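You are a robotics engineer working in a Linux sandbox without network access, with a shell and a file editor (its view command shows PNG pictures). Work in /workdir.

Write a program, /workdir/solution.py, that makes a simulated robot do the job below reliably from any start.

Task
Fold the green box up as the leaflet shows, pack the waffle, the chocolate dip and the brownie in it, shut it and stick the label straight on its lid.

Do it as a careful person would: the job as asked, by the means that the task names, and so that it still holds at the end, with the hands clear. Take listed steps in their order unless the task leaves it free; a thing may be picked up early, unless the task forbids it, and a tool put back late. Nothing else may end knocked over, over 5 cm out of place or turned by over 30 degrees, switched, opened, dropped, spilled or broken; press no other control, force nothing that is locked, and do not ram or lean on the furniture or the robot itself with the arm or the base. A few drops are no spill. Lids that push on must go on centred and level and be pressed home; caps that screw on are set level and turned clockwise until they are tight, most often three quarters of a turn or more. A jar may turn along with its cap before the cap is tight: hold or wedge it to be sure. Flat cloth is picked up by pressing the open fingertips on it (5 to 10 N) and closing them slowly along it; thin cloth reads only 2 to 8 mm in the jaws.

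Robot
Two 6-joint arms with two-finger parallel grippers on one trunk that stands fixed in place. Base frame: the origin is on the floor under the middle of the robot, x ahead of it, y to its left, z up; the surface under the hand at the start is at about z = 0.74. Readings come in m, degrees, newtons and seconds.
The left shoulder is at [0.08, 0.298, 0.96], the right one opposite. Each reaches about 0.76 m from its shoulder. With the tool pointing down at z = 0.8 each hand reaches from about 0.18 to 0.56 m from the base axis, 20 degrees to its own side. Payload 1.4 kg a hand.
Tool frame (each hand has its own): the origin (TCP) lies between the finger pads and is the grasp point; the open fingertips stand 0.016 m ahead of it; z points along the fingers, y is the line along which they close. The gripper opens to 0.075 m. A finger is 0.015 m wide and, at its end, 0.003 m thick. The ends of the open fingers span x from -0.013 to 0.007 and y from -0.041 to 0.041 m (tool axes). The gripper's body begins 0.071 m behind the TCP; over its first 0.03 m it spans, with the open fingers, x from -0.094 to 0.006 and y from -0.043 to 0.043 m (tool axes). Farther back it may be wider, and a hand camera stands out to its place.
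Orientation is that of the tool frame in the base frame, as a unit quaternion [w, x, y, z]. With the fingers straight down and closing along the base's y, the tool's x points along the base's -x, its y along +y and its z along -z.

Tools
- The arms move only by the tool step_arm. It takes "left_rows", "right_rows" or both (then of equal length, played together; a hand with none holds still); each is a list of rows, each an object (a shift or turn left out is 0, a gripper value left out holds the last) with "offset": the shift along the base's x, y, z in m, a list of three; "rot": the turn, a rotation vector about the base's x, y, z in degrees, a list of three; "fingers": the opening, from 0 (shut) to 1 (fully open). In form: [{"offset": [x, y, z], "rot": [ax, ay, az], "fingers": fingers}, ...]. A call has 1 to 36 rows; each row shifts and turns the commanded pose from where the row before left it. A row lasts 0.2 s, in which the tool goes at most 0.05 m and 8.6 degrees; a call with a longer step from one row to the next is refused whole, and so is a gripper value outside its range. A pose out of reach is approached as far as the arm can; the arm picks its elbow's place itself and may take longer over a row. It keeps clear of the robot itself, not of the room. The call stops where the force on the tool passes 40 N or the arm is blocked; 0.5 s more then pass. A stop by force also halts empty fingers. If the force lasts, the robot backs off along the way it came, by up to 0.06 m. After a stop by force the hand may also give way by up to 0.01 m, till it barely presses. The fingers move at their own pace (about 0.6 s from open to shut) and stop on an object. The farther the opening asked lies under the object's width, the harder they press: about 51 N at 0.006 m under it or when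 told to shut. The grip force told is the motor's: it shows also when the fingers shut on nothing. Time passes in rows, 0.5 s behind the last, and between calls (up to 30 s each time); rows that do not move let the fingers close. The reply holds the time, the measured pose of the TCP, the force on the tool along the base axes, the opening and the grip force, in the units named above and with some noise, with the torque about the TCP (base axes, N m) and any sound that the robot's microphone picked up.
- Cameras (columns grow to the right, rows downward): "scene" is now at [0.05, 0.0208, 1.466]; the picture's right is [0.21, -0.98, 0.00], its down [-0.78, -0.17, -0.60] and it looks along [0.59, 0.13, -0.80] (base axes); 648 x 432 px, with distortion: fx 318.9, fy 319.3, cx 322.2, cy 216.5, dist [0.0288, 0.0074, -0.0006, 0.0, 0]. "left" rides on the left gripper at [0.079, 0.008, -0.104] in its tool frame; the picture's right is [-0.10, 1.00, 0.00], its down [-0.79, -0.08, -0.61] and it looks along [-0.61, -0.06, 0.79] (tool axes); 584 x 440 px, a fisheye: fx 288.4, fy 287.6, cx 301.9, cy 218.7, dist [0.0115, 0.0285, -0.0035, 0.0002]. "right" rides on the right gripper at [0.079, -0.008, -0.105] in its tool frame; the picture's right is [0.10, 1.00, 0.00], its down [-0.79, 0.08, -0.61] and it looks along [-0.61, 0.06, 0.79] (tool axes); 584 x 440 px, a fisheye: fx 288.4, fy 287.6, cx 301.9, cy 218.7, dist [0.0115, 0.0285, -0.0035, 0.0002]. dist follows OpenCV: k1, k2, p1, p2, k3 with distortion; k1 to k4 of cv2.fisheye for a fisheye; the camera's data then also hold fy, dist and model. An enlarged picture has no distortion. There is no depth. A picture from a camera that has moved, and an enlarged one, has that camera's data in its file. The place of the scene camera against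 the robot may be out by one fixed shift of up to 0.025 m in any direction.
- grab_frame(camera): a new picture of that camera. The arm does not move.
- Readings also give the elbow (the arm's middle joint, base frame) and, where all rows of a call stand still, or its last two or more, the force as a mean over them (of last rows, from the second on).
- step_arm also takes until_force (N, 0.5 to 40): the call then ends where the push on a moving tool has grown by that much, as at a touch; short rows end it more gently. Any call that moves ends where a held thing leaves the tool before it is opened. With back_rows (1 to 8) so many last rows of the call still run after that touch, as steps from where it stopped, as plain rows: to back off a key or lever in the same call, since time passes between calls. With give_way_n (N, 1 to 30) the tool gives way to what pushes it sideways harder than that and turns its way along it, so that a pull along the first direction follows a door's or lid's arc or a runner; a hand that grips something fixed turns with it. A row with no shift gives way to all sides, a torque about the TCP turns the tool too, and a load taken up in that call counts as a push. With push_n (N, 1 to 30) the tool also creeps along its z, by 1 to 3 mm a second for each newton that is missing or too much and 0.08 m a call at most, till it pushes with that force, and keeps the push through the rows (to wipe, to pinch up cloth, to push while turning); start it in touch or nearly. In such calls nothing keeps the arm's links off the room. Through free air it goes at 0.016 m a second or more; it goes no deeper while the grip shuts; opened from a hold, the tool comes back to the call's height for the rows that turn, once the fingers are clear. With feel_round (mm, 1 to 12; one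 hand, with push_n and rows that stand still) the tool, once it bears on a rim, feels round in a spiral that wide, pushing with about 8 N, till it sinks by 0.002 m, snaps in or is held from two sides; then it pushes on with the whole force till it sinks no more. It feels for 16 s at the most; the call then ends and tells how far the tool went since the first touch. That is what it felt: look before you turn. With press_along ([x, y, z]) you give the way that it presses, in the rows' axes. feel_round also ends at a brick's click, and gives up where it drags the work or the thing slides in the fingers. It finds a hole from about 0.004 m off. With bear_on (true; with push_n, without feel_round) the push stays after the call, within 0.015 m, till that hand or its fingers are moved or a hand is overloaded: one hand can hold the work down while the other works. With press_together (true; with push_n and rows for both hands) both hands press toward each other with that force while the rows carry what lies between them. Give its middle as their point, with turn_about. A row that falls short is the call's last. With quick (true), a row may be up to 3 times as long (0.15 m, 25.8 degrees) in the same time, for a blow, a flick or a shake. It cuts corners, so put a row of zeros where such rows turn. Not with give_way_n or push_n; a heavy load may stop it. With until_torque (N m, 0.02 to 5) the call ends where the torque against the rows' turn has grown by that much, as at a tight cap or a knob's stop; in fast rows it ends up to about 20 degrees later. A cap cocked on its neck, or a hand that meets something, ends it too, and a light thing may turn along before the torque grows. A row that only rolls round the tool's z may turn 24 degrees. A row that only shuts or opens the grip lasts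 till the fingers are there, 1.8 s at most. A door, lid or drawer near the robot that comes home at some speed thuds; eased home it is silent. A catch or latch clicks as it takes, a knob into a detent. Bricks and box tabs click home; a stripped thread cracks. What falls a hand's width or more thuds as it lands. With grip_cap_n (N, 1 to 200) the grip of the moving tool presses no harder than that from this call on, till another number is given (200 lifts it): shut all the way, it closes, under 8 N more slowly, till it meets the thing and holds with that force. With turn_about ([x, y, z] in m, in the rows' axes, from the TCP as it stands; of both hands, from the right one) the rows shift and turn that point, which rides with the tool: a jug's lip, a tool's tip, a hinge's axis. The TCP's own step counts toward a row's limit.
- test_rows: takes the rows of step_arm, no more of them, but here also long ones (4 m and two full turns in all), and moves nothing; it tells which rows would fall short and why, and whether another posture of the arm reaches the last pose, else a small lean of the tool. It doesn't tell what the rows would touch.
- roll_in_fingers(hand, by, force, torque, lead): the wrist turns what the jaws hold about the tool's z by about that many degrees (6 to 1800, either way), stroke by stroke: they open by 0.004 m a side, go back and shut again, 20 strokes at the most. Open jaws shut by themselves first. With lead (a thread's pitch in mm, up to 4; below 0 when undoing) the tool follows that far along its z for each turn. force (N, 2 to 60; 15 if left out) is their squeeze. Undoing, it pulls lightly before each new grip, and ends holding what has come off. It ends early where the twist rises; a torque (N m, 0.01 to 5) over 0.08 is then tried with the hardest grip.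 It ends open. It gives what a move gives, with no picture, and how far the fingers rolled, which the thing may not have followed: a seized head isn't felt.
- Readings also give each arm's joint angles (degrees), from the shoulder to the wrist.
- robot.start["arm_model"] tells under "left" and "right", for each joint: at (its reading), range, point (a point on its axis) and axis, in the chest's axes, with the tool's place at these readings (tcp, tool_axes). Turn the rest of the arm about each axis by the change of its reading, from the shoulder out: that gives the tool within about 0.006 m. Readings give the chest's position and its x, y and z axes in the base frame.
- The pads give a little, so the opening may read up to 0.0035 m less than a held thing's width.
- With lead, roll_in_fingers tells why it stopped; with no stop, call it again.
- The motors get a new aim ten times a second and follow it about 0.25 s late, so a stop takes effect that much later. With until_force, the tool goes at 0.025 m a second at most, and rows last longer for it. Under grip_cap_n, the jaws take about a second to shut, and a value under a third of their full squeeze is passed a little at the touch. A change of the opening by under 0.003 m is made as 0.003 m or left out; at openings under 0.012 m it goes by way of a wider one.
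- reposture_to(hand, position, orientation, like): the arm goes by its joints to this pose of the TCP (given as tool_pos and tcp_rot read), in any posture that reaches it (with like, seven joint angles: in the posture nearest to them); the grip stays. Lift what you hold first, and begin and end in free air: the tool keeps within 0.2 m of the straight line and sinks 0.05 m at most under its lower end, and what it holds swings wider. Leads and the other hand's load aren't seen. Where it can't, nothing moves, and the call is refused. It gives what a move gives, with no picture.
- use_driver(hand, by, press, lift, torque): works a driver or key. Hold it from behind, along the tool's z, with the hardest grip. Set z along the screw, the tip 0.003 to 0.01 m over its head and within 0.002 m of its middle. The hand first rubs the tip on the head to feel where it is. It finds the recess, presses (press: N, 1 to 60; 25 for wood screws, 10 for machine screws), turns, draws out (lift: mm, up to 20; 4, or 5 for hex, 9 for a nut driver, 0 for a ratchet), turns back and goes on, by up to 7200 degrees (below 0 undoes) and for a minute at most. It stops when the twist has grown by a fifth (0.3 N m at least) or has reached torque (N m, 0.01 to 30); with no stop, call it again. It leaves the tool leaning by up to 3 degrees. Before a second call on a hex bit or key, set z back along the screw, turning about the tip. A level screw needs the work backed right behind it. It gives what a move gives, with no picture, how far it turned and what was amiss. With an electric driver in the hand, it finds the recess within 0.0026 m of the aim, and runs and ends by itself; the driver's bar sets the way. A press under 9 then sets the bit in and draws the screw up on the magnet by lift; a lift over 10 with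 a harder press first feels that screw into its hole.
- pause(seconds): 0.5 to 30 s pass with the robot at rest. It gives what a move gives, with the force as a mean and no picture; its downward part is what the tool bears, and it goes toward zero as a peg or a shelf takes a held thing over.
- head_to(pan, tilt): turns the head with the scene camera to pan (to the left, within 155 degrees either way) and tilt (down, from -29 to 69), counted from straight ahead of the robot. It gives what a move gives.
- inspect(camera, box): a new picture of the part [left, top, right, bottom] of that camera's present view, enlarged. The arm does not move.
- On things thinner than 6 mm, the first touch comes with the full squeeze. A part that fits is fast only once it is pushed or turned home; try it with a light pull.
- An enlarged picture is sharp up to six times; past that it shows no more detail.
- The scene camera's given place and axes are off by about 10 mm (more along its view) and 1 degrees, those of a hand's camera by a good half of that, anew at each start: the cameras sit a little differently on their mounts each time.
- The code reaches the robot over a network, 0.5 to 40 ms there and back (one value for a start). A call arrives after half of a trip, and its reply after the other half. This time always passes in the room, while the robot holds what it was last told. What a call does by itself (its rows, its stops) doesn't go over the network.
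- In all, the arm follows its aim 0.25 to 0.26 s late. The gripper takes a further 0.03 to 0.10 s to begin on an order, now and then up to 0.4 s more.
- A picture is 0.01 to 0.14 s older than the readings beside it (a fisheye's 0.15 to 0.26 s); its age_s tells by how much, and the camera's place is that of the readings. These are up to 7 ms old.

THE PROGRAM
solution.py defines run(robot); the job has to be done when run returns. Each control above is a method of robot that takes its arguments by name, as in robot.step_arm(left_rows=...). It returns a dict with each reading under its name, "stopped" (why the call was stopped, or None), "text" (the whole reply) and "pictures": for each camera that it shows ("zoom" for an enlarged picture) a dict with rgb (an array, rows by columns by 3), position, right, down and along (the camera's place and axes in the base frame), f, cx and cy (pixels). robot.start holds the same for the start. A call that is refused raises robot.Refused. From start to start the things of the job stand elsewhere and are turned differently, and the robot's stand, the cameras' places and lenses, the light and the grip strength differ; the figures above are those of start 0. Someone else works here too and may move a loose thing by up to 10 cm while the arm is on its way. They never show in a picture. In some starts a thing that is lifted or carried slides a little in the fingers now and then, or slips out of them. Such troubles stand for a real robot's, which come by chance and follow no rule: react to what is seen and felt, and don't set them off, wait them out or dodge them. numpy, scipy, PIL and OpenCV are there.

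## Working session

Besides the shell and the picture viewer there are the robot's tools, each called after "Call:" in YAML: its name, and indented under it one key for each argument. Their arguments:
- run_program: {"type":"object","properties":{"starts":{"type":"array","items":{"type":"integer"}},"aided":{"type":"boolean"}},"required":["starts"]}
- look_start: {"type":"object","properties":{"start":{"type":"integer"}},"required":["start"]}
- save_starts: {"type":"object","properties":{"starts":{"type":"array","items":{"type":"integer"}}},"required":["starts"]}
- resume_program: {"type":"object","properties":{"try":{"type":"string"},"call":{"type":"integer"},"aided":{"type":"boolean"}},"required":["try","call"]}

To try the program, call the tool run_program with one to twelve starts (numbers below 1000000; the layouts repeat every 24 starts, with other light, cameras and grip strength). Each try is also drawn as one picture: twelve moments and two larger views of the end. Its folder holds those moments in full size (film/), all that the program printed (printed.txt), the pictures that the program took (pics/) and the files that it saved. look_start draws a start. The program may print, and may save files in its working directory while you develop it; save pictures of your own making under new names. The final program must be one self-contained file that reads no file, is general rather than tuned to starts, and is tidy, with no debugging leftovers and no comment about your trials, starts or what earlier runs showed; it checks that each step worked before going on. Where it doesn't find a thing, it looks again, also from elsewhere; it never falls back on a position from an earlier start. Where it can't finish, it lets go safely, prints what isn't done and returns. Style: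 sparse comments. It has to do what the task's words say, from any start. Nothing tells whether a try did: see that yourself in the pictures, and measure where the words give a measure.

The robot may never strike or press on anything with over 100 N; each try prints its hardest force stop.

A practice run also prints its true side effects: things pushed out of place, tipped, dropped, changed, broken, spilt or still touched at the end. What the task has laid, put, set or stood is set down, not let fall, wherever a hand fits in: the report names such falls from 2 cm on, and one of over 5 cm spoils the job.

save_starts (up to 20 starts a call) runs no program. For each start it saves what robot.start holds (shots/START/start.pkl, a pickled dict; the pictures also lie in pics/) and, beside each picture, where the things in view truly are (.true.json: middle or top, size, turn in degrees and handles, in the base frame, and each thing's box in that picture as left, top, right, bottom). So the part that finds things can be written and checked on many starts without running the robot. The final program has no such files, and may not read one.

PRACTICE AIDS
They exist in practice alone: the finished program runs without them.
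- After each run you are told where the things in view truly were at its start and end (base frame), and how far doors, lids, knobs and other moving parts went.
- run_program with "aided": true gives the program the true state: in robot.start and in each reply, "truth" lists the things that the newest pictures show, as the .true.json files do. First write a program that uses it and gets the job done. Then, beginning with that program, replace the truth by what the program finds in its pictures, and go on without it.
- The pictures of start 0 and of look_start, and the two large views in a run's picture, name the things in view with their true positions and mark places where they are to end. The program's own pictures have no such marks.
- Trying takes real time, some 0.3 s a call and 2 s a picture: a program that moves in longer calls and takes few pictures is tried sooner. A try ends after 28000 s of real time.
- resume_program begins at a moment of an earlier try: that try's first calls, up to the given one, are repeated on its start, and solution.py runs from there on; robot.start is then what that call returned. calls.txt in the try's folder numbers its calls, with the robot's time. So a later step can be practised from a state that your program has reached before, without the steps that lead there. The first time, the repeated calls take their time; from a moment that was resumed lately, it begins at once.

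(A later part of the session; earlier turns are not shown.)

```bash
cd /workdir && cat src/57_layout.py src/80_main.py src/90_run.py
```

```text
# ---------------------------------------------------------------- making room

BLANK = np.r_[EDGE_POINT[EDGE_OPEN][::2], grid(np.arange(-0.2, 0.21, 0.04), (-0.03, 0.01, 0.04)),
              grid(np.arange(-0.12, 0.13, 0.04), np.arange(-0.1, 0.23, 0.04))]


def elbow_room(side, wide):
    """Where the fingers work beside the flat blank, in the box frame."""
    return np.r_[grid(side * np.arange(0.24, 0.245 + wide + 0.005, 0.005), np.arange(-0.015, 0.095, 0.015)),
                 grid(side * np.arange(0.15, 0.165 + wide, 0.01), np.arange(-0.15, 0.18, 0.02))]


class Arranger(Packer):
    def choose_place(self):
        """Where the box is folded, packed and shut: lid away from the robot, and far enough from the feeder."""
        x = max(0.422, self.table_front + 0.07)
        for y in np.arange(0.05, 0.22, 0.005):
            self.place = pose([x, y, TABLE + CARD], rz(-90))
            if (self.to_feeder(apply(self.place, elbow_room(1, 0.048))).min() > 0
                    and self.to_feeder(apply(self.place, BLANK)).min() > 0.02):
                break
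        y = max(0.02, apply(self.feeder, patch(FEEDER, 1))[:, 1].max() + 0.16)
        places = [pose([max(0.438, x) + dx, y, TABLE + CARD], rz(-90)) for dx in (0, 0.015, -0.012, 0.03)]
        self.last_place = next((B for B in places if self.label_plans(B)), places[0])
        self.packing_place = pose([min(self.last_place[0, 3] + 0.035, 0.485), y + 0.01, TABLE + CARD], rz(-66 + 110 * (y - 0.02)))
        self.open_box = cKDTree(box_points(self.packing_place, UPRIGHT))
        note("places", *(np.round(B[:2, 3] * 1000) for B in (self.place, self.packing_place, self.last_place)))

    def slide_route(self):
        """Poses that take the blank to its place: to a spot with room, round, and on."""
        start, goal = (np.r_[apply(T, HUB)[:2], yaw_of(T)] for T in (self.B, self.place))
        turn = wrap(goal[2] - start[2])
        now = apply(self.B, BLANK)
        room = min(0.02, self.to_feeder(now).min() - 0.002)
        farthest = max(now[:, 0].max(), apply(self.place, BLANK)[:, 0].max()) + 0.012
        best = np.inf, None
        for by in (turn, turn - 360 * np.sign(turn))[:1 + (abs(turn) > 100)]:
            end = np.r_[goal[:2], start[2] + by]
            routes = [[start, end]] + [[start, (x, y, start[2] + early * by), (x, y, end[2]), end] for early in (0, 0.3)
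                                       for x in goal[0] + np.array([-0.03, 0, 0.03]) for y in np.arange(-0.04, 0.22, 0.025)]
            for route in routes:
                stops = [pose([x, y, TABLE + CARD], rz(yaw)) @ pose(-HUB) for a, b in zip(route, route[1:])
                         for x, y, yaw in np.linspace(a, b, int(np.linalg.norm(np.subtract(b, a) * [50, 50, 0.15])) + 2)[1:]]
                swept = np.array([apply(T, BLANK) for T in stops])
                cost = (len(stops) + 4000 * max(0, room - self.to_feeder(swept).min())
                        + 3000 * max(0, swept[..., 0].max() - farthest) + 100 * swept[..., 1].max())
                if cost < best[0]:
                    best = cost, stops
        return best[1]

    def needed(self, route):
        return np.concatenate([apply(T, BLANK) for T in route]
                              + [apply(self.place, elbow_room(-1, 0.022)), apply(self.packing_place, patch(mm(260, 200), 0.03))])

    def arrange(self):
        """Slides the blank to its place, with the food out of its way and where it can be picked up later."""
        self.tried, moves = np.zeros(len(SPOTS)), dict.fromkeys(FOOD, 0)
        for _ in range(30):
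            if len(self.food) < len(FOOD):
                self.survey()
                continue
            route = self.slide_route()
            taken = self.needed(route)
            blocking = [name for name, F in self.food.items() if distance(F, FOOD[name], taken).min() < 0.005]
            d, a = gap(self.B, self.place)
            placed = d < 0.009 and a < 3
            if placed and not blocking:
                blocking = [name for name, F in self.food.items() if not self.packing(name, F) and moves[name] < 3]
            if blocking:
                name = max(blocking, key=lambda name: self.food[name][1, 3])
                moves[name] += 1
                self.trying(self.move_aside, name, np.r_[taken, apply(self.B, BLANK)])
                self.park([self.left])
                self.survey()
            elif not placed:
                turned = np.cumsum([gap(A, B)[1] for A, B in zip([self.B] + route, route)])
                stage = [T for T, by in zip(route, turned) if by <= turned[-1] / (turned[-1] // 62 + 1) + 3]
                self.trying(self.drag, self.drag_paths(stage))
                self.park()
                self.B = find_blank(self.scene())
                self.survey()
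            else:
                return
        raise Trouble("the flat box can't be brought to a place for folding" if len(self.food) == len(FOOD) else "some food was not found")
# ---------------------------------------------------------------- the whole job

class Job(Labeller):
    def until(self, step, arm, crease, low, high=360, tries=10, hold=None):
        """Repeats a step, with the other hand holding the box, till this crease is seen between these angles."""
        for self.attempt in range(tries):
            if low < self.angles[crease] < high:
                return
            (hold or self.hold)(self.other(arm))
            self.trying(step, arm)
            self.park([arm])
            self.look(crease)
        if not low < self.angles[crease] < high:
            raise Trouble("the box's %s panel stays at %.0f degrees" % (crease, self.angles[crease]))

    def fold_left(self):
        L, R = self.arms
        self.until(self.crease_back_ear, L, "bearL", 83)
        if self.angles["front"] < 40:
            self.until(self.lift_front_ear, L, "fearL", 12)
            self.until(self.lift_front_wall, L, "front", 15, tries=2)
            self.until(self.flatten_front_ear, L, "fearL", -90, 15)
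        self.mark("wall20")
        if self.angles["fearL"] < 45:
            self.until(self.overbend_front_wall, L, "front", 83)
        self.until(self.crease_front_ear, L, "fearL", 84)
        self.until(self.lift_side, L, "outerL", 22)
        self.let_go(R)
        self.park([R])

    def fold_right(self):
        R = self.right
        self.until(self.crease_back_ear, R, "bearR", 83)
        self.until(self.crease_front_ear, R, "fearR", 84)
        self.until(self.lift_side, R, "outerR", 22)
        with suppress(Trouble):
            self.until(self.right_front_wall, R, "front", 84.5, 90.5, tries=4)

    def lock_side(self, arm):
        """Rolls a side in till both of its tabs are heard to click."""
        c, holder = "LR"[arm.side > 0], self.other(arm)
        for _ in range(5):
            if arm is self.left:
                self.hold_side(holder, 14, 24)
            done = self.trying(self.roll_side, arm)
            if done:
                self.release(arm, 0.022 if self.clicks >= 2 else 0.04)
            self.park([arm])
            if done and self.clicks >= 2:
                return self.note_locked(c)
            if arm is self.left:
                self.release(holder)
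                self.park([holder])
            self.look("outer%s top%s inner%s" % (c, c, c))
        raise Trouble("the %s side is not locked" % arm.hand)

    def note_locked(self, c):
        self.locked |= {name + c for name in ("outer", "top", "inner", "fear", "bear")}
        if {"outerL", "outerR"} <= self.locked:
            self.locked |= {"front", "back"}
        self.angles.update(dict.fromkeys(self.locked, 90.0), rocked=False)

    def stand_back_wall(self):
        """Ends with the back wall upright in the left hand."""
        L, R = self.arms
        for _ in range(4):
            self.hold(R, (-8, 3, 0), (-0.7, 0.6, -1))
            gripping = self.trying(self.raise_back_wall, L)
            self.release(R, 0, 0.12)
            self.park([R])
            self.look("back")
            if gripping and self.trying(self.trim_back_wall, L) and self.angles["back"] > 83:
                return
            self.release(L, back=0.07)
            self.park([L])
            self.look("back", "bearL")
        raise Trouble("the back wall is not up")

    def lock_sides(self):
        L, R = self.arms
        if L.load.any():
            self.let_go(L)
            self.park([L])
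        if "outerR" not in self.locked:
            self.stand_back_wall()
            self.mark("free")
            self.lock_side(R)
            self.release(L, 0.017, 0.07)
            self.park([L])
            self.look("outerL")
        self.mark("right")
        if "outerL" not in self.locked:
            self.lock_side(L)
        self.retire(R)
        self.look()

    def turn_for_packing(self):
        self.hold_side(self.left)
        self.turn_box(self.left, self.packing_place)
        self.release(self.left)
        self.park()
        self.look()

    def pack_food(self):
        for name in FOOD:
            filled = self.filled()
            for tries in range(11):
                self.survey()
                if name not in self.food:
                    break
                if tries == 10:
                    raise Trouble("the %s is not in the box" % name)
                if gap(self.B, self.packing_place) @ np.array([1, 0.002]) > 0.04:
                    self.turn_for_packing()
                if self.packing(name, self.food[name]):
                    self.trying(self.pack, name)
                else:
                    self.trying(self.move_aside, name, apply(self.B, patch(mm(260, 200), 0.03)))
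                self.park([self.left])
            self.packed.add(name)
            if self.filled() < filled + 0.0003:
                print("The %s is no longer outside the box, but doesn't show in it." % name)

    def fold_wing(self, arm):
        if self.angles["wing" + "LR"[arm.side > 0]] < 40:
            self.swing_wing(arm)
            self.park([arm])
            self.look("wing" + "LR"[arm.side > 0])
        self.squeeze_wing(arm)

    def fold_wings(self):
        for arm, wing in ((self.right, "wingR"), (self.left, "wingL")):
            if self.angles[wing] <= 87:
                self.retire(arm)
                self.look()
                self.until(self.fold_wing, arm, wing, 87, hold=self.hold_in_place)

    def tuck_in(self, arm):
        """A lid that has sprung back half open has its flap bent already."""
        other = self.other(arm)
        if self.angles["lid"] > 25 and self.angles["tuck"] > 50:
            self.back_up(other)
            self.touch_tuck(arm, 2)
            self.clasp_lid(arm)
            self.bear({other: self.force(0, -1, 0)}, 1)
            self.lower_lid(arm, 27)
            return self.release(other, 0)
        self.hold_in_place(arm)
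        self.swing_tuck(other)
        self.release(arm)
        self.take_tuck_over(arm)
        self.clasp_lid(arm)
        self.park([other])
        self.mark("clasped")
        self.look("lid")
        if self.angles["tuck"] < 98:
            raise Trouble("the tuck flap has slipped from the fingertip")
        self.lower_lid(arm, np.interp(self.angles["tuck"], [112, 128], [31, 25]))

    def shut_lid(self):
        """The lid stays more than half shut only with its flap inside."""
        pressed = False
        for self.attempt in range(8):
            if pressed and self.angles["lid"] > 88:
                return
            if self.angles["lid"] > 62:
                pressed = self.trying(self.press_lid, self.right)
            elif not self.trying(self.tuck_in, self.right):
                self.retire(self.left)
            self.park()
            self.look("lid")
        raise Trouble("the lid is not shut")

    def plan_for_label(self, tried):
        """Turns the shut box a little first if one pinch can't well serve both at the feeder and on its lid."""
        for turns in range(3):
            self.survey()
            plan = self.best_plan(self.B, tried)
            if plan[0] > -7 or turns == 2:
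                break
            then, arm = max(((self.best_plan(self.B @ pose(mm(0, 12, 0), rz(12 * arm.side)), tried)[0], arm) for arm in self.arms),
                            key=lambda choice: choice[0])
            if then < plan[0] + 10:
                break
            self.trying(self.nudge, arm)
            self.park()
        if plan[1] is None:
            raise Trouble("the label is out of reach")
        return plan[1:]

    def take_label(self):
        tried = []
        for self.attempt in range(6):
            arm, take, lay = self.plan_for_label(tried)
            tried.append((arm, take))
            note("label plan", arm.hand, take, lay)
            if self.trying(self.peel_label, arm, take):
                return arm, lay
            self.park()
        raise Trouble("the label can't be taken off its feeder")

    def stick_label(self):
        """A label that doesn't show on the lid has stayed on the fingers, and is laid again."""
        self.park()
        held = None
        for tries in range(4):
            if self.label_on_lid():
                self.trying(self.rub_label, self.right)
                return self.park()
            if tries < 3:
                held = held or self.take_label()
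                self.trying(self.lay_label, *held, tries)
                self.park()
                self.look()
        raise Trouble("the label is not on the lid")

    def let_all_go(self):
        for arm in self.arms:
            with suppress(Trouble, self.robot.Refused):
                self.retire(arm)

    def persist(self, step):
        """Does a step; after trouble, both hands let go and it is taken up again from what is then seen."""
        for tries in range(3):
            try:
                if tries and self.B is not None:
                    self.look(*self.unseen, *["back"] * int("back" not in self.locked and self.angles["back"] > 20))
                return step()
            except (Trouble, self.robot.Refused) as trouble:
                note("TROUBLE", trouble, re.findall(r", in (\w+)", traceback.format_exc()))
                self.let_all_go()
                if tries == 2:
                    raise Trouble(trouble)

    def work(self):
        tasks = {"fold the box": (self.get_bearings, self.survey, self.choose_place, self.arrange, self.fold_left, self.fold_right, self.lock_sides),
                 "pack the food": (self.turn_for_packing, self.pack_food),
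                 "shut the box": (self.fold_wings, self.shut_lid),
                 "stick the label on": (self.stick_label,)}
        for k, steps in enumerate(tasks.values()):
            try:
                for step in steps:
                    self.persist(step)
            except Trouble as trouble:
                print("Not done: %s (%s)." % (", ".join(list(tasks)[k:]), trouble))
                return
        print("The box is packed, shut and labelled.")
def run(robot):
    Job(robot).work()
```

```bash
cd /workdir && cat src/20_arm.py
```

```text
# ---------------------------------------------------------------- arms

class Trouble(Exception):
    pass


class Stopped(Trouble):
    pass


FRICTION = np.radians([0.15, 1.1, 0.85, 0.6, 0.65, 0.55])
PLAY = np.radians([-0.12, -0.06, 0.02, -0.05, -0.14, -0.2])
SAG = np.radians([0.0, 0.04, 0.05, 0.5, 0.1, 0.04])
SOFTNESS = 1 / np.array([80.0, 80.0, 80.0, 10.5, 10.5, 10.5])
# An arm that stays farther than this behind its command counts as blocked.
MOST_LEAD = 0.205
OPEN = 0.075
TIP = np.array([0.0, 0.0, 0.016])
PALM = np.array([0.0, 0.0, -0.071])
HAND = np.array([(x, y * s, z) for s in (-1, 1) for x, y, z in (
    (0, 40, 16), (7, 58, -60), (-94, 43, -71), (-94, 43, -101), (94, 22, -92), (94, 22, -120))]) / 1000
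FINGER = np.array([(x, y, 16 - b) for b in range(0, 88, 4) for x in np.linspace(7, -8 - b, 6) for y in (0, 3 + b / 4)]) / 1000
# Balls that stand for the hand: place in the tool frame, then the radius kept from the trunk and from the other arm.
BALLS = np.array([(0, 0, 0, -58, 17), (3, 38, 12, -54, 5), (3, -38, 12, -54, 5), (-45, 0, -86, 1, 15),
                  (-85, 35, -86, -31, 16), (-85, -35, -86, -31, 16), (0, 35, -86, -33, 8), (0, -35, -86, -33, 8),
                  (79, 0, -104, -39, 14), (-44, 0, -140, -35, 31), (40, 0, -120, -53, 10),
                  (0, 0, 0, -25, 34), (0, 0, 0, -19, 46), (0, 0, 0, -5, 51)]) / 1000


# Balls that enclose the hand: place in the tool frame and radius.
HULL = np.array([(x, y, -90, 23) for x in (-74, -44, -14) for y in (-24, 24)]
                + [(-44, 0, -128, 36), (-44, 0, -165, 36), (79, 0, -106, 23), (40, 0, -120, 14)]
                + [(x, y * s, z, r) for s in (-1, 1) for x, y, z, r in ((0, 30, 6, 12), (-8, 30, -22, 15), (-14, 30, -50, 18), (-46, 30, -56, 16))]) / 1000


def beyond(a, b):
    return np.hypot(np.maximum(a, 0), np.maximum(b, 0)) + np.minimum(np.maximum(a, b), 0)


class Arm:
    """One arm: what it was told, where its motors are, and where the tool then truly is."""

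    def __init__(self, start, hand):
        self.hand = hand
        self.side = -1 if hand == "left" else 1
        self.chain = Chain(start, hand)
        self.told = read_pose(start, hand)
        self.q = read_joints(start, hand)
        self.aim = self.q.copy()
        self.way = np.zeros(6)
        self.trim = np.zeros(6)
        self.load = np.zeros(3)
        self.contact = TIP
        self.cargo = np.zeros((0, 3))
        self.strain = np.zeros(6)
        self.offsets = np.zeros(6)
        self.base = np.eye(4)
        self.mount = inv(self.told) @ View(start["pictures"][hand]).T
        self.goal = self.true_pose(self.q)
        self.read(start)

    def read(self, reply):
        self.q = self.chain.ik(read_pose(reply, self.hand), read_joints(reply, self.hand))[0]
        self.force = np.array(reply[self.hand + "_wrist_force"], float)
        self.width, self.squeeze = reply[self.hand + "_grip_width"], reply[self.hand + "_grasp_force"]

    def gravity(self, q):
        T, P, A = self.chain.frames(q)
        links = [((P[1] + P[2]) / 2, 1.5), ((P[2] + P[3]) / 2, 1.0), ((P[3] + P[4]) / 2, 0.45),
                 ((P[4] + P[5]) / 2, 0.4), (apply(T, [-0.04, 0, -0.09]), 0.75)]
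        places = np.array([p for p, _ in links])
        weights = 9.81 * np.array([m for _, m in links])
        torque = np.zeros(6)
        for i in range(1, 6):
            lever = weights[i - 1:] @ (places[i - 1:] - P[i])
            torque[i] = A[i, 1] * lever[0] - A[i, 0] * lever[1]
        return torque

    def flex(self, q, way):
        return SAG * (self.gravity(q) - self.strain) + PLAY * way

    def true_pose(self, q):
        return self.base @ self.chain.fk(q + self.offsets + self.flex(q, self.way))

    @property
    def T(self):
        return self.true_pose(self.q)

    @property
    def lag(self):
        return apply(self.goal, TIP) - apply(self.T, TIP)

    def solve(self, T, q):
        """Motor angles that put the tool at T, and by how much they miss it."""
        goal = inv(self.base) @ T
        for _ in range(2):
            shift = self.offsets + SAG * self.gravity(q)
            q, miss = self.chain.ik(goal, q + shift, (-0.06, -0.06))
            q = q - shift
        over = np.maximum(self.chain.low + 0.02 - q, q - self.chain.high + 0.02).max()
        return np.clip(q, self.chain.low, self.chain.high), max(miss, 0.15 * over)

    def command(self):
        q = self.aim + (FRICTION - PLAY) * self.way + self.trim + (SOFTNESS + SAG) * self.strain
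        return self.chain.fk(np.clip(q, self.chain.low, self.chain.high))

    def step_to(self, T, load, ease=2.0):
        """The command that brings the tool to T and has it push there with the force `load`."""
        q, miss = self.solve(T, self.aim)
        if miss > 0.001:
            q = self.nearest(T, self.aim, 0.35)
            d, a = gap(self.true_pose(q), T)
            if d > 0.012 or a > 20:
                raise Trouble("a place is out of the %s arm's reach" % self.hand)
        strain = self.chain.jacobian(q)[1].T @ np.r_[load, np.cross(T[:3, :3] @ self.contact, load)]
        strain *= min(1.0, MOST_LEAD / (gap(self.chain.fk(q), self.chain.fk(q + (SOFTNESS + SAG) * strain))[0] + 1e-9))
        change = q - self.aim + 0.5 * SOFTNESS * (strain - self.strain)
        self.way = np.clip(self.way + np.clip(change / np.radians(0.1), -ease, ease), -1, 1)
        self.trim = self.trim * np.exp(-np.abs(q - self.aim) / np.radians(8))
        self.aim, self.goal, self.load, self.strain = q, T, load, strain
        return self.command()

    def correct(self):
        """Shift the command so that joints stuck short of their aim get there."""
        error = self.aim - PLAY * self.way + SAG * self.strain - self.q
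        off = np.abs(error) > np.radians([0.08, 0.08, 0.08, 0.2, 0.2, 0.4])
        turning = off & (error * self.way < 0.5 * np.abs(error))
        self.trim = np.clip(self.trim + np.where(off, error, 0) * np.where(turning, 0.0, 1.0), -0.03, 0.03)
        self.trim = np.where(turning, 0.5 * self.trim - 0.15 * FRICTION * np.sign(error), self.trim)
        self.way = np.where(off, np.sign(error), self.way)
        return self.command()

    def eased(self, T, axis, elbow=50):
        """T, leaned about this axis through the fingertips as far as it takes to keep the elbow bent."""
        tip, start = apply(T, TIP), np.r_[self.aim[0], 0.9, 1.3, 0.7, self.aim[4:]]
        for lean in range(0, 40, 2):
            leaned = hinge(tip, axis, np.radians(lean)) @ T
            q, miss = self.solve(leaned, start)
            if miss < 0.001 and q[2] > np.radians(elbow):
                break
        return leaned

    def nearest(self, T, q, shy=1.0):
        """Motor angles well inside their ranges that bring the tool to T's place, turned as nearly like it as can be."""
        shift = self.offsets + SAG * self.gravity(q)
        margin = shy * np.radians([[3, 3, 26, 5, 4, 3], [3, 3, 4, 7, 4, 3]]) + [shift, -shift]
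        return self.chain.ik(inv(self.base) @ T, q + shift, margin, 0.03)[0] - shift

    def route(self, stops):
        """Joint angles along straight lines through free air, bent where the joints can't follow them."""
        path, A = [self.aim], self.goal
        for B in stops:
            last, turns = self.nearest(B, self.posture(B)), path[-1:]
            for T in line(A, B, 0.04, 7.0):
                turns.append(self.nearest(T, turns[-1]))
            if np.abs(turns[-1] - last).max() > 0.2 or np.abs(np.diff(turns, axis=0)).max() > 0.35:
                turns = np.linspace(path[-1], last, int(np.abs(last - path[-1]).max() / 0.1) + 2)
            path += list(turns[1:])
            A = self.true_pose(path[-1])
        return path[1:]

    def posture(self, T):
        """A first guess at the joints for T."""
        x, y, _ = T[:3, 3] - 0.15 * T[:3, 2] - self.chain.points[0]
        turn = np.arctan2(y, x)
        out, across = rz(np.degrees(turn))[:, :2].T @ T[:3, 2]
        q = np.r_[self.side * turn, 0.7, 1.5, 0.9 - np.arctan2(out, -T[2, 2]), np.arccos(self.side * across), 0]
        R = self.chain.fk(q)[:3, :3].T @ T[:3, :3]
        q[5] = self.side * np.arctan2(R[1, 0], R[0, 0])
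        return self.chain.ik(T, np.clip(q, self.chain.low, self.chain.high))[0]

    def balls(self, q):
        T, P, _ = self.chain.frames(q)
        return np.r_[apply(T, BALLS[:-3, :3]), P[3:5], [(3 * P[3] + P[2]) / 4]]

    def hull(self, q):
        """Centres and radii of balls that enclose the hand and the forearm."""
        T, P, A = self.chain.frames(q)
        arm = [P[4] - self.side * d * A[4] for d in (0, 0.025, 0.05)] + [P[3] + k * (P[2] - P[3]) for k in (0, 0.2, 0.4)]
        return np.r_[apply(T, HULL[:, :3]), arm, apply(T, self.cargo)], np.r_[HULL[:, 3], [0.036] * 3, [0.046] * 3, [0.012] * len(self.cargo)]

    def room(self, q, obstacles):
        centres, radii = self.hull(q)
        return obstacles.query(centres)[0] - radii

    def comfort(self, T, q=None):
        """Joints for T, and the least room (degrees or mm) to the joints' ends, the trunk and the table."""
        q, miss = self.solve(T, self.posture(T) if q is None else q)
        if miss > 0.001:
            return q, -10 - 1000 * miss
        x, y, z = self.balls(q).T
        trunk = np.minimum(beyond(x - 0.224, z - 0.911), beyond(np.hypot(x - 0.065, np.abs(y) - 0.3) - 0.118, z - 1.064))
        joints = np.degrees(np.minimum(q - self.chain.low, self.chain.high - q)) - [0, 0, 25, 0, 12, 0]
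        return q, min(joints.min(), 1000 * (trunk - BALLS[:, 3]).min() - 10, 1000 * (z[-3:].min() - TABLE) - 45,
                      1000 * (apply(T, HAND[np.abs(HAND[:, 2]) > 0.05])[:, 2].min() - TABLE) - 3)

    def restart(self, reply):
        """After a stop the robot aims at where the arm is."""
        self.told, self.aim = read_pose(reply, self.hand), self.q.copy()
        self.way, self.trim, self.strain, self.load = np.zeros(6), np.zeros(6), np.zeros(6), np.zeros(3)
        self.goal = self.T

    def reaches(self, poses, q=None):
        q = self.aim if q is None else q
        for T in poses:
            q, miss = self.solve(T, q)
            if miss > 0.001:
                return None
        return q


def line(A, B, step=0.03, turn=6.0):
    d, a = gap(A, B)
    n = int(max(1, np.ceil(d / step), np.ceil(a / turn)))
    return [blend(A, B, (i + 1) / n) for i in range(n)]


def through(A, poses, step=0.03, turn=6.0):
    path = []
    for B in poses:
        path += line(A, B, step, turn)
        A = B
    return path


def ramp(points, steps):
    """These tuples of numbers joined up, with no change larger than `steps`; the first is left out."""
    return [p for a, b in zip(points, points[1:]) for p in np.linspace(a, b, int(np.abs(np.subtract(b, a) / steps).max()) + 2)[1:]]


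def shifted(T, d):
    return pose(T[:3, 3] + d, T[:3, :3])


def raised(T, dz):
    return shifted(T, [0, 0, dz])


def lifted(T, clear):
    """T, raised till all of the hand is this high over the table."""
    return raised(T, max(0.0, TABLE + clear - apply(T, HAND)[:, 2].min()))


SHORTFALL = re.compile(r"(left|right) hand out of reach.*?\(row (\d+):.*?short by ([\d.]+) m and ([\d.]+) deg")


def as_row(A, B, fingers):
    row = {"offset": (B[:3, 3] - A[:3, 3]).tolist(), "rot": np.degrees(logm(B[:3, :3] @ A[:3, :3].T)).tolist()}
    return row if fingers is None else {**row, "fingers": float(fingers)}


class Rig:
    """The robot: plays paths of true tool poses on either or both arms."""

    def __init__(self, robot):
        self.robot = robot
        self.left, self.right = self.arms = [Arm(robot.start, hand) for hand in HANDS]
        self.reply = robot.start
        self.clicks = 0
        self.adrift = set()

    def other(self, arm):
        return self.right if arm is self.left else self.left

    def apart(self, joints):
        """The room between the two arms, with these joints for either."""
        left, right = (arm.balls(joints.get(arm, arm.aim)) for arm in self.arms)
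        return (np.linalg.norm(left[:, None] - right, axis=-1) - BALLS[:, 4, None] - BALLS[:, 4]).min()

    def take(self, reply):
        self.reply = reply
        self.clicks += sum(row.count("click") for row in reply["text"].splitlines() if row.startswith("heard"))
        for arm in self.arms:
            arm.read(reply)

    def send(self, commands, skips=8, **options):
        """commands: {arm: [(commanded pose, fingers), ...]}, all equally long. Rows that fall short are skipped."""
        tracks = {arm: [(arm.told, None)] for arm in commands}
        for stage in zip(*commands.values()):
            gaps = [gap(track[-1][0], T) for track, (T, _) in zip(tracks.values(), stage)]
            n = int(max(max(1, np.ceil(d / 0.049), np.ceil(a / 8.4)) for d, a in gaps))
            for track, (T, fingers) in zip(tracks.values(), stage):
                track += [(blend(track[-1][0], T, (i + 1) / n), fingers) for i in range(n)]
        total = len(track) - 1
        count = min(total, 36)
        self.take(self.robot.step_arm(**{arm.hand + "_rows": [as_row(A, *b) for (A, _), b in zip(track, track[1:count + 1])]
                                         for arm, track in tracks.items()}, **options))
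        if self.reply["stopped"]:
            self.adrift |= {*HANDS}
        if "left the tool" in (self.reply["stopped"] or "") and skips:
            row = min(int(re.search(r"row (\d+)", self.reply["stopped"] + " row 1")[1]), total)
            rest = {arm: tracks[arm][row:] if arm in tracks else [(arm.told, None)] * (total + 1 - row) for arm in self.arms}
            for arm in self.arms:
                arm.told = read_pose(self.reply, arm.hand)
            return self.send(rest, skips - 1, **options)
        if self.reply["stopped"]:
            why, holding = self.reply["stopped"], {arm: (arm.goal, 0.8 * arm.load) for arm in self.arms if arm not in commands}
            for arm in self.arms:
                arm.restart(self.reply)
            for arm, (T, load) in holding.items():
                if load.any():
                    self.play({arm: [T] * 3}, loads={arm: load})
            raise Stopped(why)
        short = {hand: (int(row), 1000 * float(d) + float(a)) for hand, row, d, a in SHORTFALL.findall(self.reply["text"])}
        self.adrift |= {*short}
        count = min([count] + [row for row, _ in short.values()])
        for arm, track in tracks.items():
            before, arm.told = track[count - 1][0], track[count][0]
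            if arm.hand in short:
                arm.told = blend(arm.told, before, min(1.0, short[arm.hand][1] / (gap(before, arm.told) @ np.array([1000, 1]) + 0.01)))
        if short and not skips:
            for arm in commands:
                arm.restart(self.reply)
                arm.told = tracks[arm][count - 1][0]
            raise Stopped("the arms can't follow a path")
        if count < total:
            self.send({arm: track[count + 1:] for arm, track in tracks.items()}, skips - bool(short), **options)

    def find_aim(self, arm):
        """After a stop or a detour the robot's aim is not quite known; it lies midway between where small swings end."""
        if arm.hand in self.adrift or np.abs(arm.aim - PLAY * arm.way - arm.q).max() > np.radians(2.2):
            ends, swing = [], 1.5 * FRICTION + 0.005
            self.adrift.discard(arm.hand)
            for ways in ((-1, -1, 1, 1), (-1, -1)):
                self.send({arm: [(arm.chain.fk(arm.aim + way * swing), None) for way in ways]})
                ends.append(arm.q)
            note("aim", arm.hand, 1000 * (arm.chain.fk(np.mean(ends, 0) - swing)[:3, 3] - arm.told[:3, 3]), gap(arm.chain.fk(np.mean(ends, 0) - swing), arm.told)[1])
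            arm.told, arm.aim = arm.chain.fk(np.mean(ends, 0) - swing), arm.q.copy()
            arm.way, arm.trim = -np.ones(6), np.zeros(6)

    def allowed(self, moves):
        """Whether the robot finds room between its own parts for these moves (arm, pose, load), one after the other."""
        twins, rows = {arm: copy(arm) for arm in self.arms}, {hand + "_rows": [] for hand in HANDS}
        for mover, T, load in moves:
            for arm, twin in twins.items():
                before = twin.told
                if arm is mover:
                    twin.aim = twin.nearest(T, twin.posture(T))
                    with suppress(Trouble):
                        twin.told = twin.step_to(T, np.asarray(load, float))
                rows[arm.hand + "_rows"].append(as_row(before, twin.told, None))
        text = self.robot.test_rows(**rows)["text"]
        if "would" in text: note("tested", text[:300].replace("\n", " "))
        return "other arm" not in text and "robot's body" not in text

    def play(self, paths, fingers=None, loads={}, ease=2.0, **options):
        """paths: {arm: [true poses]}, one pose a row; the shorter one waits at its end. Loads change evenly."""
        n = max(len(p) for p in paths.values())
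        commands, before = {}, [dict(vars(arm)) for arm in self.arms]
        for arm in {*paths, *loads}:
            path = list(paths.get(arm, [arm.goal]))
            path += path[-1:] * (n - len(path))
            f = fingers.get(arm) if isinstance(fingers, dict) else fingers if arm in paths else None
            forces = np.linspace(arm.load, np.asarray(loads.get(arm, arm.load), float), n + 1)[1:]
            try:
                steps = [arm.step_to(T, load, ease) for T, load in zip(path, forces)]
            except Trouble:
                for each, state in zip(self.arms, before):
                    vars(each).update(state)
                raise
            commands[arm] = list(zip(steps, f if np.ndim(f) else [f] * n))
        self.send(commands, **options)

    def bear(self, loads, rows=4):
        self.play({arm: [arm.goal] * rows for arm in loads}, loads=loads)

    def settle(self, arms, tolerance=0.001):
        """Joints that stick and slip hunt round their aim, so less is asked with each try."""
        for k in range(7):
            late = [arm for arm in arms if gap(arm.T, arm.goal)[0] > tolerance + 0.0006 * k]
            if not late:
                break
            self.send({arm: [(arm.correct(), None)] * 2 for arm in late})

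    def insist(self, arm, tolerance, newtons, tries=6):
        """Pushes harder, up to this force, till the fingertips are at their goal; False if they don't get there."""
        for _ in range(tries):
            if np.linalg.norm(arm.lag) < tolerance:
                break
            J = arm.chain.jacobian(arm.q)[1][:3]
            load = arm.load + 0.6 * np.linalg.solve(J * SOFTNESS @ J.T, arm.lag)
            self.bear({arm: load * min(1.0, newtons / np.linalg.norm(load))}, 2)
        return np.linalg.norm(arm.lag) < tolerance

    def go(self, goals, fingers=None, step=0.035, turn=6.5, tolerance=None, **options):
        """goals: {arm: pose or list of poses}, joined by straight lines."""
        paths = {arm: through(arm.goal, g if isinstance(g, list) else [g], step, turn) for arm, g in goals.items()}
        self.play(paths, fingers, **options)
        if tolerance:
            self.settle(list(goals), tolerance)

    def grip(self, arm, fingers, **options):
        for _ in range(3):
            before = arm.width
            self.send({arm: [(arm.told, fingers)] * 3}, **options)
            if abs(arm.width - before) < 0.002 or abs(arm.width - fingers * OPEN) < 0.004:
                break
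```

```bash
cd /workdir && cat src/50_job.py src/52_watch.py
```

```text
# ---------------------------------------------------------------- the job

HEAD_TILT = 57


def tool(tip, along, camera):
    """Tool pose with the fingertips at tip, the fingers along `along` and the camera's side toward `camera`."""
    z = unit(along)
    x = unit(np.asarray(camera, float) - z * np.dot(camera, z))
    R = np.array([x, np.cross(z, x), z]).T
    return pose(np.asarray(tip, float) - R @ TIP, R)


class Cell(Rig):
    """The robot with its cameras."""

    def __init__(self, robot):
        super().__init__(robot)
        self.scene_fix = np.eye(4)
        self.B = None
        self.angles = dict.fromkeys(CREASES, 0.0)
        self.locked, self.packed, self.food, self.misses = set(), set(), {}, {}
        self.flat = {"wingL", "wingR", "tuck"}
        self.attempt, self.unseen = 0, ()

    def force(self, *newtons):
        return self.B[:3, :3] @ np.array(newtons, float)

    def rest_pose(self, arm):
        return pose([0.24, -0.47 * arm.side, 0.99], rz(-25 * arm.side) @ DOWN)

    def obstacles(self):
        return cKDTree(box_points(self.B, self.angles))

    def transit(self, arm, first, last):
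        """Poses from here to `first`, and on to `last` by a way that keeps the arm off the box and the other arm."""
        if self.B is None:
            return [arm.true_pose(q) for q in arm.route([first, last])]
        obstacles = self.obstacles()
        A, C = first[:3, 3], last[:3, 3]
        near, out = min(A[0], C[0], self.B[0, 3]), -arm.side * max(-arm.side * A[1], -arm.side * C[1])
        ways = [[]] + [[pose([max(near - back, 0.28), out - arm.side * wide, max(A[2], C[2]) + up], blend(first, last, s)[:3, :3])]
                       for back, wide, up in ((0.03, 0, 0), (0.07, 0.04, 0.02), (0.11, 0.09, 0.04)) for s in (1, 0)]
        ways += [[shifted(first, [-back, 0, up]), shifted(last, [-back, 0, up])] for back, up in ((0.04, 0.03), (0, 0.07), (-0.05, 0))]
        ways += [[shifted(last, [ahead, -arm.side * 0.12, 0])] for ahead in (0, 0.05)]
        inner = min(A, C, key=lambda p: np.linalg.norm(p - self.B[:3, 3]))

        def beside(wide, back, up, s):
            return pose(np.maximum(inner + self.force(arm.side * wide, -back, up), [0.28, -1, 0]), blend(first, last, s)[:3, :3])

        ways += [[beside(wide, back, up, s)] for back, up in ((0.07, 0), (0.12, 0.02)) for wide in (0.1, 0.17, 0.03) for s in (0.5, inner is C)]
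        for x in np.random.default_rng(0).uniform((0.2, 0, 0, 0, 0.04, 0.02, 0), (0.36, 0.12, 0.06, 1, 0.18, 0.12, 0.04), (30, 7)):
            ways.append([beside(*x[:4]), beside(*x[4:], inner is C)][::1 if inner is C else -1])
        best = -np.inf, None
        for via in ways:
            path = arm.route([first, *via, last])
            start = np.argmin([gap(arm.true_pose(q), first) @ np.array([1, 0.001]) for q in path])
            rooms = np.array([np.r_[arm.room(q, obstacles), self.apart({arm: q}) + 0.01] for q in path[start:]])
            spare = (rooms - np.minimum(0.018, np.minimum(rooms[0], rooms[-1]) - 0.004)).min()
            best = max(best, (spare, path), key=lambda b: b[0])
            if spare >= 0:
                break
        self.trace_route(arm, [w is via for w in ways].index(True), best[0], rooms)
        return [arm.true_pose(q) for q in best[1]]

    def park(self, arms=None, fingers=None):
        try:
            self.play({arm: self.transit(arm, lifted(arm.goal, 0.16), self.rest_pose(arm)) for arm in arms or self.arms}, fingers)
            for arm in arms or self.arms:
                self.find_aim(arm)
        except Trouble:
            for arm in arms or self.arms:
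                self.unwind(arm)

    def unwind(self, arm):
        """Lifts a hand that can't follow its path, and has the robot take it to rest by its joints."""
        T = self.rest_pose(arm)
        with suppress(Trouble):
            self.send({arm: [(shifted(arm.told, [0.02, 0, 0.1]), None)]})
        with suppress(self.robot.Refused):
            x, y, z, w = Rotation.from_matrix(T[:3, :3]).as_quat()
            self.take(self.robot.reposture_to(hand=arm.hand, position=T[:3, 3].tolist(), orientation=[w, x, y, z],
                                              like=np.insert(np.degrees(arm.posture(T)), 2, 0).tolist()))
        arm.restart(self.reply)

    def approach(self, arm, T, fingers, clear=0.11, tolerance=0.0015):
        """Up, across at a height of `clear` over the table, and down to T, slowly at the end."""
        path = self.transit(arm, lifted(arm.goal, clear), lifted(raised(T, 0.025), clear))
        self.play({arm: path}, fingers, {arm: np.zeros(3)})
        self.find_aim(arm)
        self.play({arm: line(path[-1], raised(T, 0.025), 0.04, 7) + line(raised(T, 0.025), T, 0.006)})
        if tolerance:
            self.settle([arm], tolerance)

    def release(self, arm, opening=0.022, back=0.09):
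        """Takes the load off, opens the jaws a little more and draws the hand back along the fingers."""
        arm.contact = TIP
        self.play({arm: [arm.T] * 3}, loads={arm: np.zeros(3)})
        if opening:
            self.grip(arm, min(1.0, (arm.width + opening) / OPEN), grip_cap_n=200)
        self.go({arm: arm.goal @ pose([0, 0, -back])})

    def retire(self, arm):
        """Lets go of what this hand holds, unless it is at rest, and takes it out of the way."""
        if gap(arm.goal, self.rest_pose(arm))[0] > 0.03:
            with suppress(Trouble):
                self.release(arm)
            self.park([arm])

    def trying(self, step, *args):
        """Does a step; where it is stopped or out of reach, the hands that made it draw back."""
        busy = [arm for arm in args if isinstance(arm, Arm)] or self.arms
        try:
            step(*args)
            return True
        except Trouble as trouble:
            note("trying", trouble)
            for arm in busy:
                for back in (0.06, 0.03):
                    with suppress(Trouble):
                        self.release(arm, 0.012, back)
                        break
            return False

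    def scene(self):
        view = View(self.robot.grab_frame(camera="scene")["pictures"]["scene"])
        view.T = self.scene_fix @ view.T
        return view

    def zoom(self, points, margin=12):
        """An enlarged scene picture of these points."""
        pixels = self.wide.project(points)
        low = np.maximum(pixels.min(0) - margin, 0)
        high = np.minimum(pixels.max(0) + margin, self.wide.size - 1)
        view = View(self.robot.inspect(camera="scene", box=[int(v) for v in (*low, *high)])["pictures"]["zoom"])
        view.T = self.scene_fix @ view.T
        return view

    def hand_view(self, arm):
        view = View(self.robot.grab_frame(camera=arm.hand)["pictures"][arm.hand])
        view.T = arm.T @ arm.mount
        return view

    def sight_poses(self, arm, B):
        """Varied poses from which the hand's camera sees the blank."""
        rng = np.random.default_rng(3)
        middle = apply(B, mm(0, 50, 0))
        poses = []
        for roll in (-75, -50, -25, 0, 0, 25, 50, 75, 95):
            for _ in range(300):
                R = (rx(arm.side * rng.uniform(-5, 50)) @ ry(rng.uniform(-40, 15))
                     @ rz(arm.side * (roll + rng.uniform(-12, 12))) @ DOWN)
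                T = pose([rng.uniform(0.28, 0.48), -arm.side * rng.uniform(-0.06, 0.2), rng.uniform(0.865, 0.90)], R)
                eye = T @ arm.mount
                look = eye[:3, 2]
                spot = eye[:3, 3] + look * (TABLE - eye[2, 3]) / min(look[2], -0.01)
                if (look[2] < -0.55 and eye[2, 3] > 0.9 and np.linalg.norm(spot - middle) < 0.15
                        and arm.reaches(line(poses[-1] if poses else self.rest_pose(arm), T, 0.1, 25)) is not None):
                    poses.append(T)
                    break
        return poses

    def sights_of_blank(self, arm, B):
        sights = []
        for T in self.sight_poses(arm, B):
            self.play({arm: line(arm.goal, T, 0.045, 7.5) + [T]})
            view = self.hand_view(arm)
            seen = camera_from_blank(view, B)
            if seen is not None:
                sights.append((arm.q.copy(), arm.way.copy(), seen, view))
        self.park([arm])
        return sights

    def calibrate(self):
        """Uses the flat blank as a target for all three cameras; it has to lie still till they have all seen it."""
        self.park(fingers=1.0)
        for self.pan in (0, 0, 12, -12):
            self.robot.head_to(pan=self.pan, tilt=HEAD_TILT)
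            self.wide = self.scene()
            B = find_blank(self.wide)
            scene_in_blank = camera_from_blank(self.wide, B)
            if scene_in_blank is None:
                continue
            sights = {arm: self.sights_of_blank(arm, B) for arm in self.arms}
            note("sights", [len(s) for s in sights.values()])
            if min(map(len, sights.values())) >= 4 and gap(B, find_blank(self.scene())) @ np.array([1, 0.002]) < 0.016:
                break
        else:
            raise Trouble("the flat box was not found")
        tips = {arm: fingertips([s[3] for s in sights[arm]], arm.mount) for arm in self.arms}
        self.B = calibrate(self.arms, sights, tips, scene_in_blank, self.wide.T, B)
        self.correct_scene(self.B @ scene_in_blank @ inv(self.wide.T))

    def correct_scene(self, T):
        self.scene_fix, self.wide.T = T @ self.scene_fix, T @ self.wide.T
# ---------------------------------------------------------------- keeping track of things

MOVES_WITH = {"front": ["front", "fearL", "fearR"], "outerL": ["outerL topL"], "outerR": ["outerR topR"], "lid": ["lid tuck"]}


class Watcher(Cell):
    def hidden(self, view):
        """Where the arms, and where food in the box, may cover the box in a scene picture."""
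        centres, radii = [], []
        for arm in self.arms:
            T, P = arm.T, arm.chain.frames(arm.q)[1]
            centres += [apply(T, np.r_[HULL[:, :3], np.linspace(mm(0, 0, -135), mm(75, 0, -112), 5)]),
                        np.linspace(P[4], P[3], 3), np.linspace(P[3], P[2], 9), np.linspace(P[2], P[1], 9)]
            radii += [HULL[:, 3] + 0.012, [0.022] * 5, [0.075] * 3, [0.06] * 18]
        food = np.zeros(view.light.shape, np.uint8)
        if "front" in self.locked:
            cv2.fillConvexPoly(food, cv2.convexHull(view.project(apply(self.B, mm(*product((-92, 92), (-45, 52), (10, 66))))).astype(np.int32)), 1)
        return balls_mask(view, np.concatenate(centres), np.concatenate(radii)), food

    def sight(self, groups):
        """Fits the box to an enlarged picture of it; False if too little of it shows where it should."""
        room = apply(self.B, mm(*product((-200, 200), (-160,), (0,)), *product((-190, 190), (130,), (156,))))
        view = self.zoom(np.r_[box_points(self.B, self.angles), room], 8)
        B, angles, there, missing = Sighting(view, *self.hidden(view)).fit(self.B, self.angles, groups, self.locked | self.flat)
        self.trace_sight(view, groups, B, angles, there, missing)
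        if there > 40 + 1.5 * missing:
            self.B, self.angles = B, angles
            return True
        return False

    def look(self, *creases):
        """Finds the box's place and shape anew, after these creases have been worked on."""
        groups = [group for name in creases for group in MOVES_WITH.get(name, [name])]
        self.flat -= {*" ".join(groups).split()}
        self.unseen = ()
        if self.sight(groups):
            return
        for _ in range(2):
            view, before = self.scene(), self.B
            self.B = Sighting(view, *self.hidden(view)).locate(self.B, self.angles, 45, range(-60, 61, 5))
            if self.sight(groups):
                return
            self.B = before
            self.park([arm for arm in self.arms if not arm.load.any()])
        self.unseen = creases
        raise Trouble("the box can't be made out")

    def get_bearings(self):
        self.calibrate()
        B = self.B
        self.look()
        if gap(B, self.B)[0] < 0.006:
            self.correct_scene(B @ inv(self.B))
            self.B = B
        self.table_front = table_edge(self.wide, 0, np.arange(0.45, 0.15, -0.003), np.arange(-0.4, 0.5, 0.01))
        self.table_left = table_edge(self.wide, 1, np.arange(0.45, 0.8, 0.003), np.arange(0.4, 0.75, 0.01))
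        note("table", self.table_front, self.table_left)

    def on_table(self, P):
        return (P[..., 0] > self.table_front) & (P[..., 0] < 0.9) & (P[..., 1] < self.table_left) & (P[..., 1] > -0.58)

    def views(self):
        """Scene pictures: the usual one first, then, if more are asked for, with the head turned."""
        yield self.scene()
        try:
            for pan in (25, -25):
                self.robot.head_to(pan=pan, tilt=HEAD_TILT - 5)
                yield self.scene()
        finally:
            self.robot.head_to(pan=self.pan, tilt=HEAD_TILT)

    def survey(self):
        """Finds the box, the label on its feeder, and the food outside the box; hidden food keeps its last place."""
        def outside(P):
            return self.on_table(P) & ((distance(self.B, mm(206, 123), P) > 0.01) | ("front" not in self.locked))

        self.look()
        food, label = {}, None
        for view in self.views():
            food = {**find_food(view, outside), **food}
            label = find_label(view, self.on_table) if label is None else label
            if label is not None and {*food, *self.packed} == {*FOOD}:
                break
        self.food = {name: F for name, F in self.food.items() if name not in self.packed} | food
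        self.packed -= {*food}
        self.trace_survey(view, label)
        if label is None:
            raise Trouble("the label is not to be seen on its feeder")
        self.label, self.feeder = label, label @ inv(LABEL_ON_FEEDER)

    def own_fingers(self, arm, view):
        mask = np.zeros(view.light.shape, np.uint8)
        for s in (-1, 1):
            pixels = view.project(apply(arm.T, (FINGER + [0, arm.width / 2, 0]) * [1, s, 1]))
            cv2.fillConvexPoly(mask, cv2.convexHull(pixels.astype(np.int32)), 1)
        return cv2.dilate(mask, square(13))

    def as_reached(self, name, F):
        """Where the left arm finds food that the scene camera sees at F; far out, the two may differ by centimetres."""
        seen, found = self.misses.get(name, (F, F))
        return found @ inv(seen) @ F if gap(F, seen)[0] < 0.008 else F

    def look_closely(self, name):
        """Where the left hand's camera sees this food; None unless that is about where it was expected."""
        view, seen = self.hand_view(self.left), self.food[name]
        expected = self.as_reached(name, seen)
        step, F = MARKS[name].fit(view, food_layer(view, name), expected, self.own_fingers(self.left, view))
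        self.trace_close(view, name, step, F)
        F = raised(F, TABLE - F[2, 3])
        if step < 0.35 or gap(F, seen)[0] > 0.04:
            del self.food[name]
            return None
        self.misses[name] = seen, F
        return F if gap(F, expected)[0] < 0.016 else None

    def look_at_label(self, arm):
        view = self.hand_view(arm)
        step, F = MARKS["label"].fit(view, paper_layer(view, self.label[:3, 3]), self.label, self.own_fingers(arm, view))
        self.trace_close(view, "label", step, F)
        if step < 0.15 + 14 * gap(F, self.label)[0] or gap(F, self.label)[0] > 0.025:
            return False
        self.label = F
        return True

    def look_at_top(self):
        return self.zoom(apply(self.B, mm(*product((-130, 130), (-80, 80), (0, 70)))))

    def filled(self):
        """The area of the open box's floor that shows covered."""
        view = self.look_at_top()
        pixels = view.project(apply(self.B, patch(mm(176, 76), 0.002) + mm(0, 12, 17)))
        area = 0.176 * 0.076 * np.mean(view.sample(view.greenness, pixels) < 0.08)
        self.trace_top(view, area * 1e4)
        return area

    def label_on_lid(self):
        view, mark = self.look_at_top(), MARKS["label"]
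        layer = between(view.greenness, 0.2, 0.08)
        match, F = find_shape(view, layer, self.B[2, 3] + LID_TOP, mark.patches, yaw_of(self.B) + np.arange(-90, 90, 5),
                              lambda P: distance(self.B, mm(150, 80), P) < 0)
        if match > 0.45:
            self.label = mark.fit(view, layer, raised(F, CARD + LID_TOP))[1]
        self.trace_top(view, match)
        return match > 0.45
```

```bash
cd /workdir && grep -nE "^ *[0-9]+ " runs/094_start183/log.txt | head -3; awk 'NR<=70' runs/094_start183/log.txt | cut -c1-220
```

```text
[0] == get_bearings cpu 0
[41] sights [9, 9]
[43] toff [-3.5 -1.   0. ] 0.4
[43] look  [456, -37] -117   1682/37 
[43] table 0.25 0.64
[43] CKPT get_bearings call 43
[43] == survey cpu 4
[44] look  [458, -36] -117   1697/32 
[45] survey w[741, 231],82 e2/-3 c[409, 287],-1 e2/-0 b[287, 378],167 e5/1 l[387, -394],-97 e2/1 packed
[45] CKPT survey call 45
[45] == choose_place cpu 5
[45] places [422.  50.] [473.  30.] [438.  20.]
[45] CKPT choose_place call 45
[45] == arrange cpu 5
[48] close chocolate dip 0.87 [ 2.  5. -3.] -0.5
[58] gripped chocolate dip w[745, 226, 749],78,t0 c[416, 288, 749],-85,t0 b[294, 381, 748],167,t0 l[388, -398, 815],-96,t0 l tip [-269.2 -193.     0.8] err [-0.1  0.  -0.1] F [-0.  0.  1.] g7.5 w51
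[62] set down w[745, 226, 749],78,t0 c[417, 369, 749],-84,t0 b[294, 381, 748],167,t0 l[388, -398, 815],-96,t0 l tip [-342.1 -229.8    1.8] err [ 0.4 -1.7  0.4] F [-0. -0.  4.] g7.6 w51
[66] look  [458, -36] -117   1708/21 
[67] survey w[741, 231],82 e2/-3 c[410, 369],1 e4/-0 b[287, 377],167 e5/0 l[387, -394],-97 e2/1 packed
[71] dragged [12. 12.] box [0.451, -0.02, 0.742] -112 tilt 0 |  
[72] dragged [ 9. 17.] box [0.44, 0.01, 0.742] -103 tilt 0 |  
[73] dragged [ 4. 16.] box [0.436, 0.022, 0.742] -98 tilt 0 |  
[74] dragged [ 3. 11.] box [0.435, 0.026, 0.742] -97 tilt 0 |  
[75] dragged [ 2. 10.] box [0.435, 0.026, 0.742] -97 tilt 0 |  
[76] dragged [2. 8.] box [0.435, 0.026, 0.742] -97 tilt 0 |  
[80] look  [431, 27] -97   2078/16 
[81] survey w[742, 231],82 e2/-3 c[410, 369],1 e4/-0 b[287, 378],167 e5/1 l[387, -394],-96 e2/1 packed
[85] dragged [10.  6.] box [0.43, 0.037, 0.742] -94 tilt 0 |  
[86] dragged [3. 4.] box [0.428, 0.04, 0.742] -93 tilt 0 |  
[87] dragged [4. 4.] box [0.428, 0.04, 0.742] -93 tilt 0 |  
[88] dragged [2. 3.] box [0.428, 0.04, 0.742] -93 tilt 0 |  
[92] look  [424, 42] -92   2152/16 
[93] survey w[741, 231],82 e2/-3 c[410, 369],1 e4/-0 b[287, 377],167 e5/1 l[387, -394],-97 e2/1 packed
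[96] close chocolate dip 0.85 [ 2.  6. -1.] 1.9
[105] gripped chocolate dip w[745, 226, 749],78,t0 c[418, 372, 749],-84,t0 b[294, 381, 748],167,t0 l[388, -398, 815],-96,t0 l tip [-333.9  -24.7    2.9] err [-0.8 -0.8  0.1] F [-0.  0.  0.] g4.4 w51
[115] set down w[745, 226, 749],78,t0 c[379, 448, 748],-86,t0 b[294, 381, 748],167,t0 l[388, -398, 815],-96,t0 l tip [-408.7  -66.4    3.2] err [ 0.9 -0.7  1.8] F [0. 1. 4.] g3.8 w52
[119] look  [424, 42] -92   2155/12 
[120] survey w[741, 231],82 e2/-3 c[371, 444],-3 e6/-0 b[287, 378],167 e5/1 l[387, -394],-97 e2/1 packed
[123] close waffle 0.39 [ 48. -21.  -9.] -2.5
[125] TEXT left r1 the arm is stretched; 0.031 m and 0.0
[126] TEXT left r1 the arm is stretched; 0.029 m and 0.0
[127] TEXT left r1 the arm is stretched; 0.025 m and 0.0
[128] TEXT left r1 the arm is stretched; 0.027 m and 0.0
[129] TEXT left r1 the arm is stretched; 0.025 m and 0.0
[130] TEXT left r1 the arm is stretched; 0.018 m and 0.0
[131] TEXT left r1 the arm is stretched; 0.041 m and 0.0
[132] TEXT left r1 the arm is stretched; 0.035 m and 0.0
[133] TEXT left r1 the arm is stretched; 0.031 m and 0.0
[135] look  [424, 42] -92   2155/12 
[136] survey c[371, 444],-3 e6/-0 b[287, 377],167 e5/1 w[797, 203],84 e2/-5 l[387, -394],-97 e2/1 packed
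[139] aim left [-3.9 -0.2  2.7] 0.56
[141] close waffle 0.24 [-11.   6.   0.] -1.4
[143] TEXT left r1 the arm is stretched; 0.034 m and 0.0
[144] TEXT left r1 the arm is stretched; 0.03 m and 0.0
[145] TEXT left r1 the arm is stretched; 0.028 m and 0.0
[146] TEXT left r1 the arm is stretched; 0.026 m and 0.0
[147] TEXT left r1 the arm is stretched; 0.025 m and 0.0
[148] TEXT left r1 the arm is stretched; 0.024 m and 0.0
[149] TEXT left r1 the arm is stretched; 0.021 m and 0.0
[150] TEXT left r1 the arm is stretched; 0.04 m and 0.0
[151] TEXT left r1 the arm is stretched; 0.034 m and 0.0
[153] look  [424, 42] -92   2155/12 
[154] survey c[371, 444],-3 e6/-0 b[287, 378],167 e5/0 w[797, 203],84 e1/-5 l[387, -394],-97 e2/1 packed
[154] CKPT arrange call 154
[154] == fold_left cpu 22
[162] look  [424, 42] -92   1838/8 
[165] aim left [-6.5 -3.2 -3. ] 1.08
[176] flat box [0.428, 0.04, 0.741] -93 tilt 0 | beL=172 l tip [-25.4  84.9   7.7] err [-4.5  0.9 -0.6] F [2. 5. 9.] g0.0 w74
[180] aim left [ 2.  -0.6  4.7] 0.51
[181] look bearL [424, 42] -92  beL=95/93  1769/10 
```

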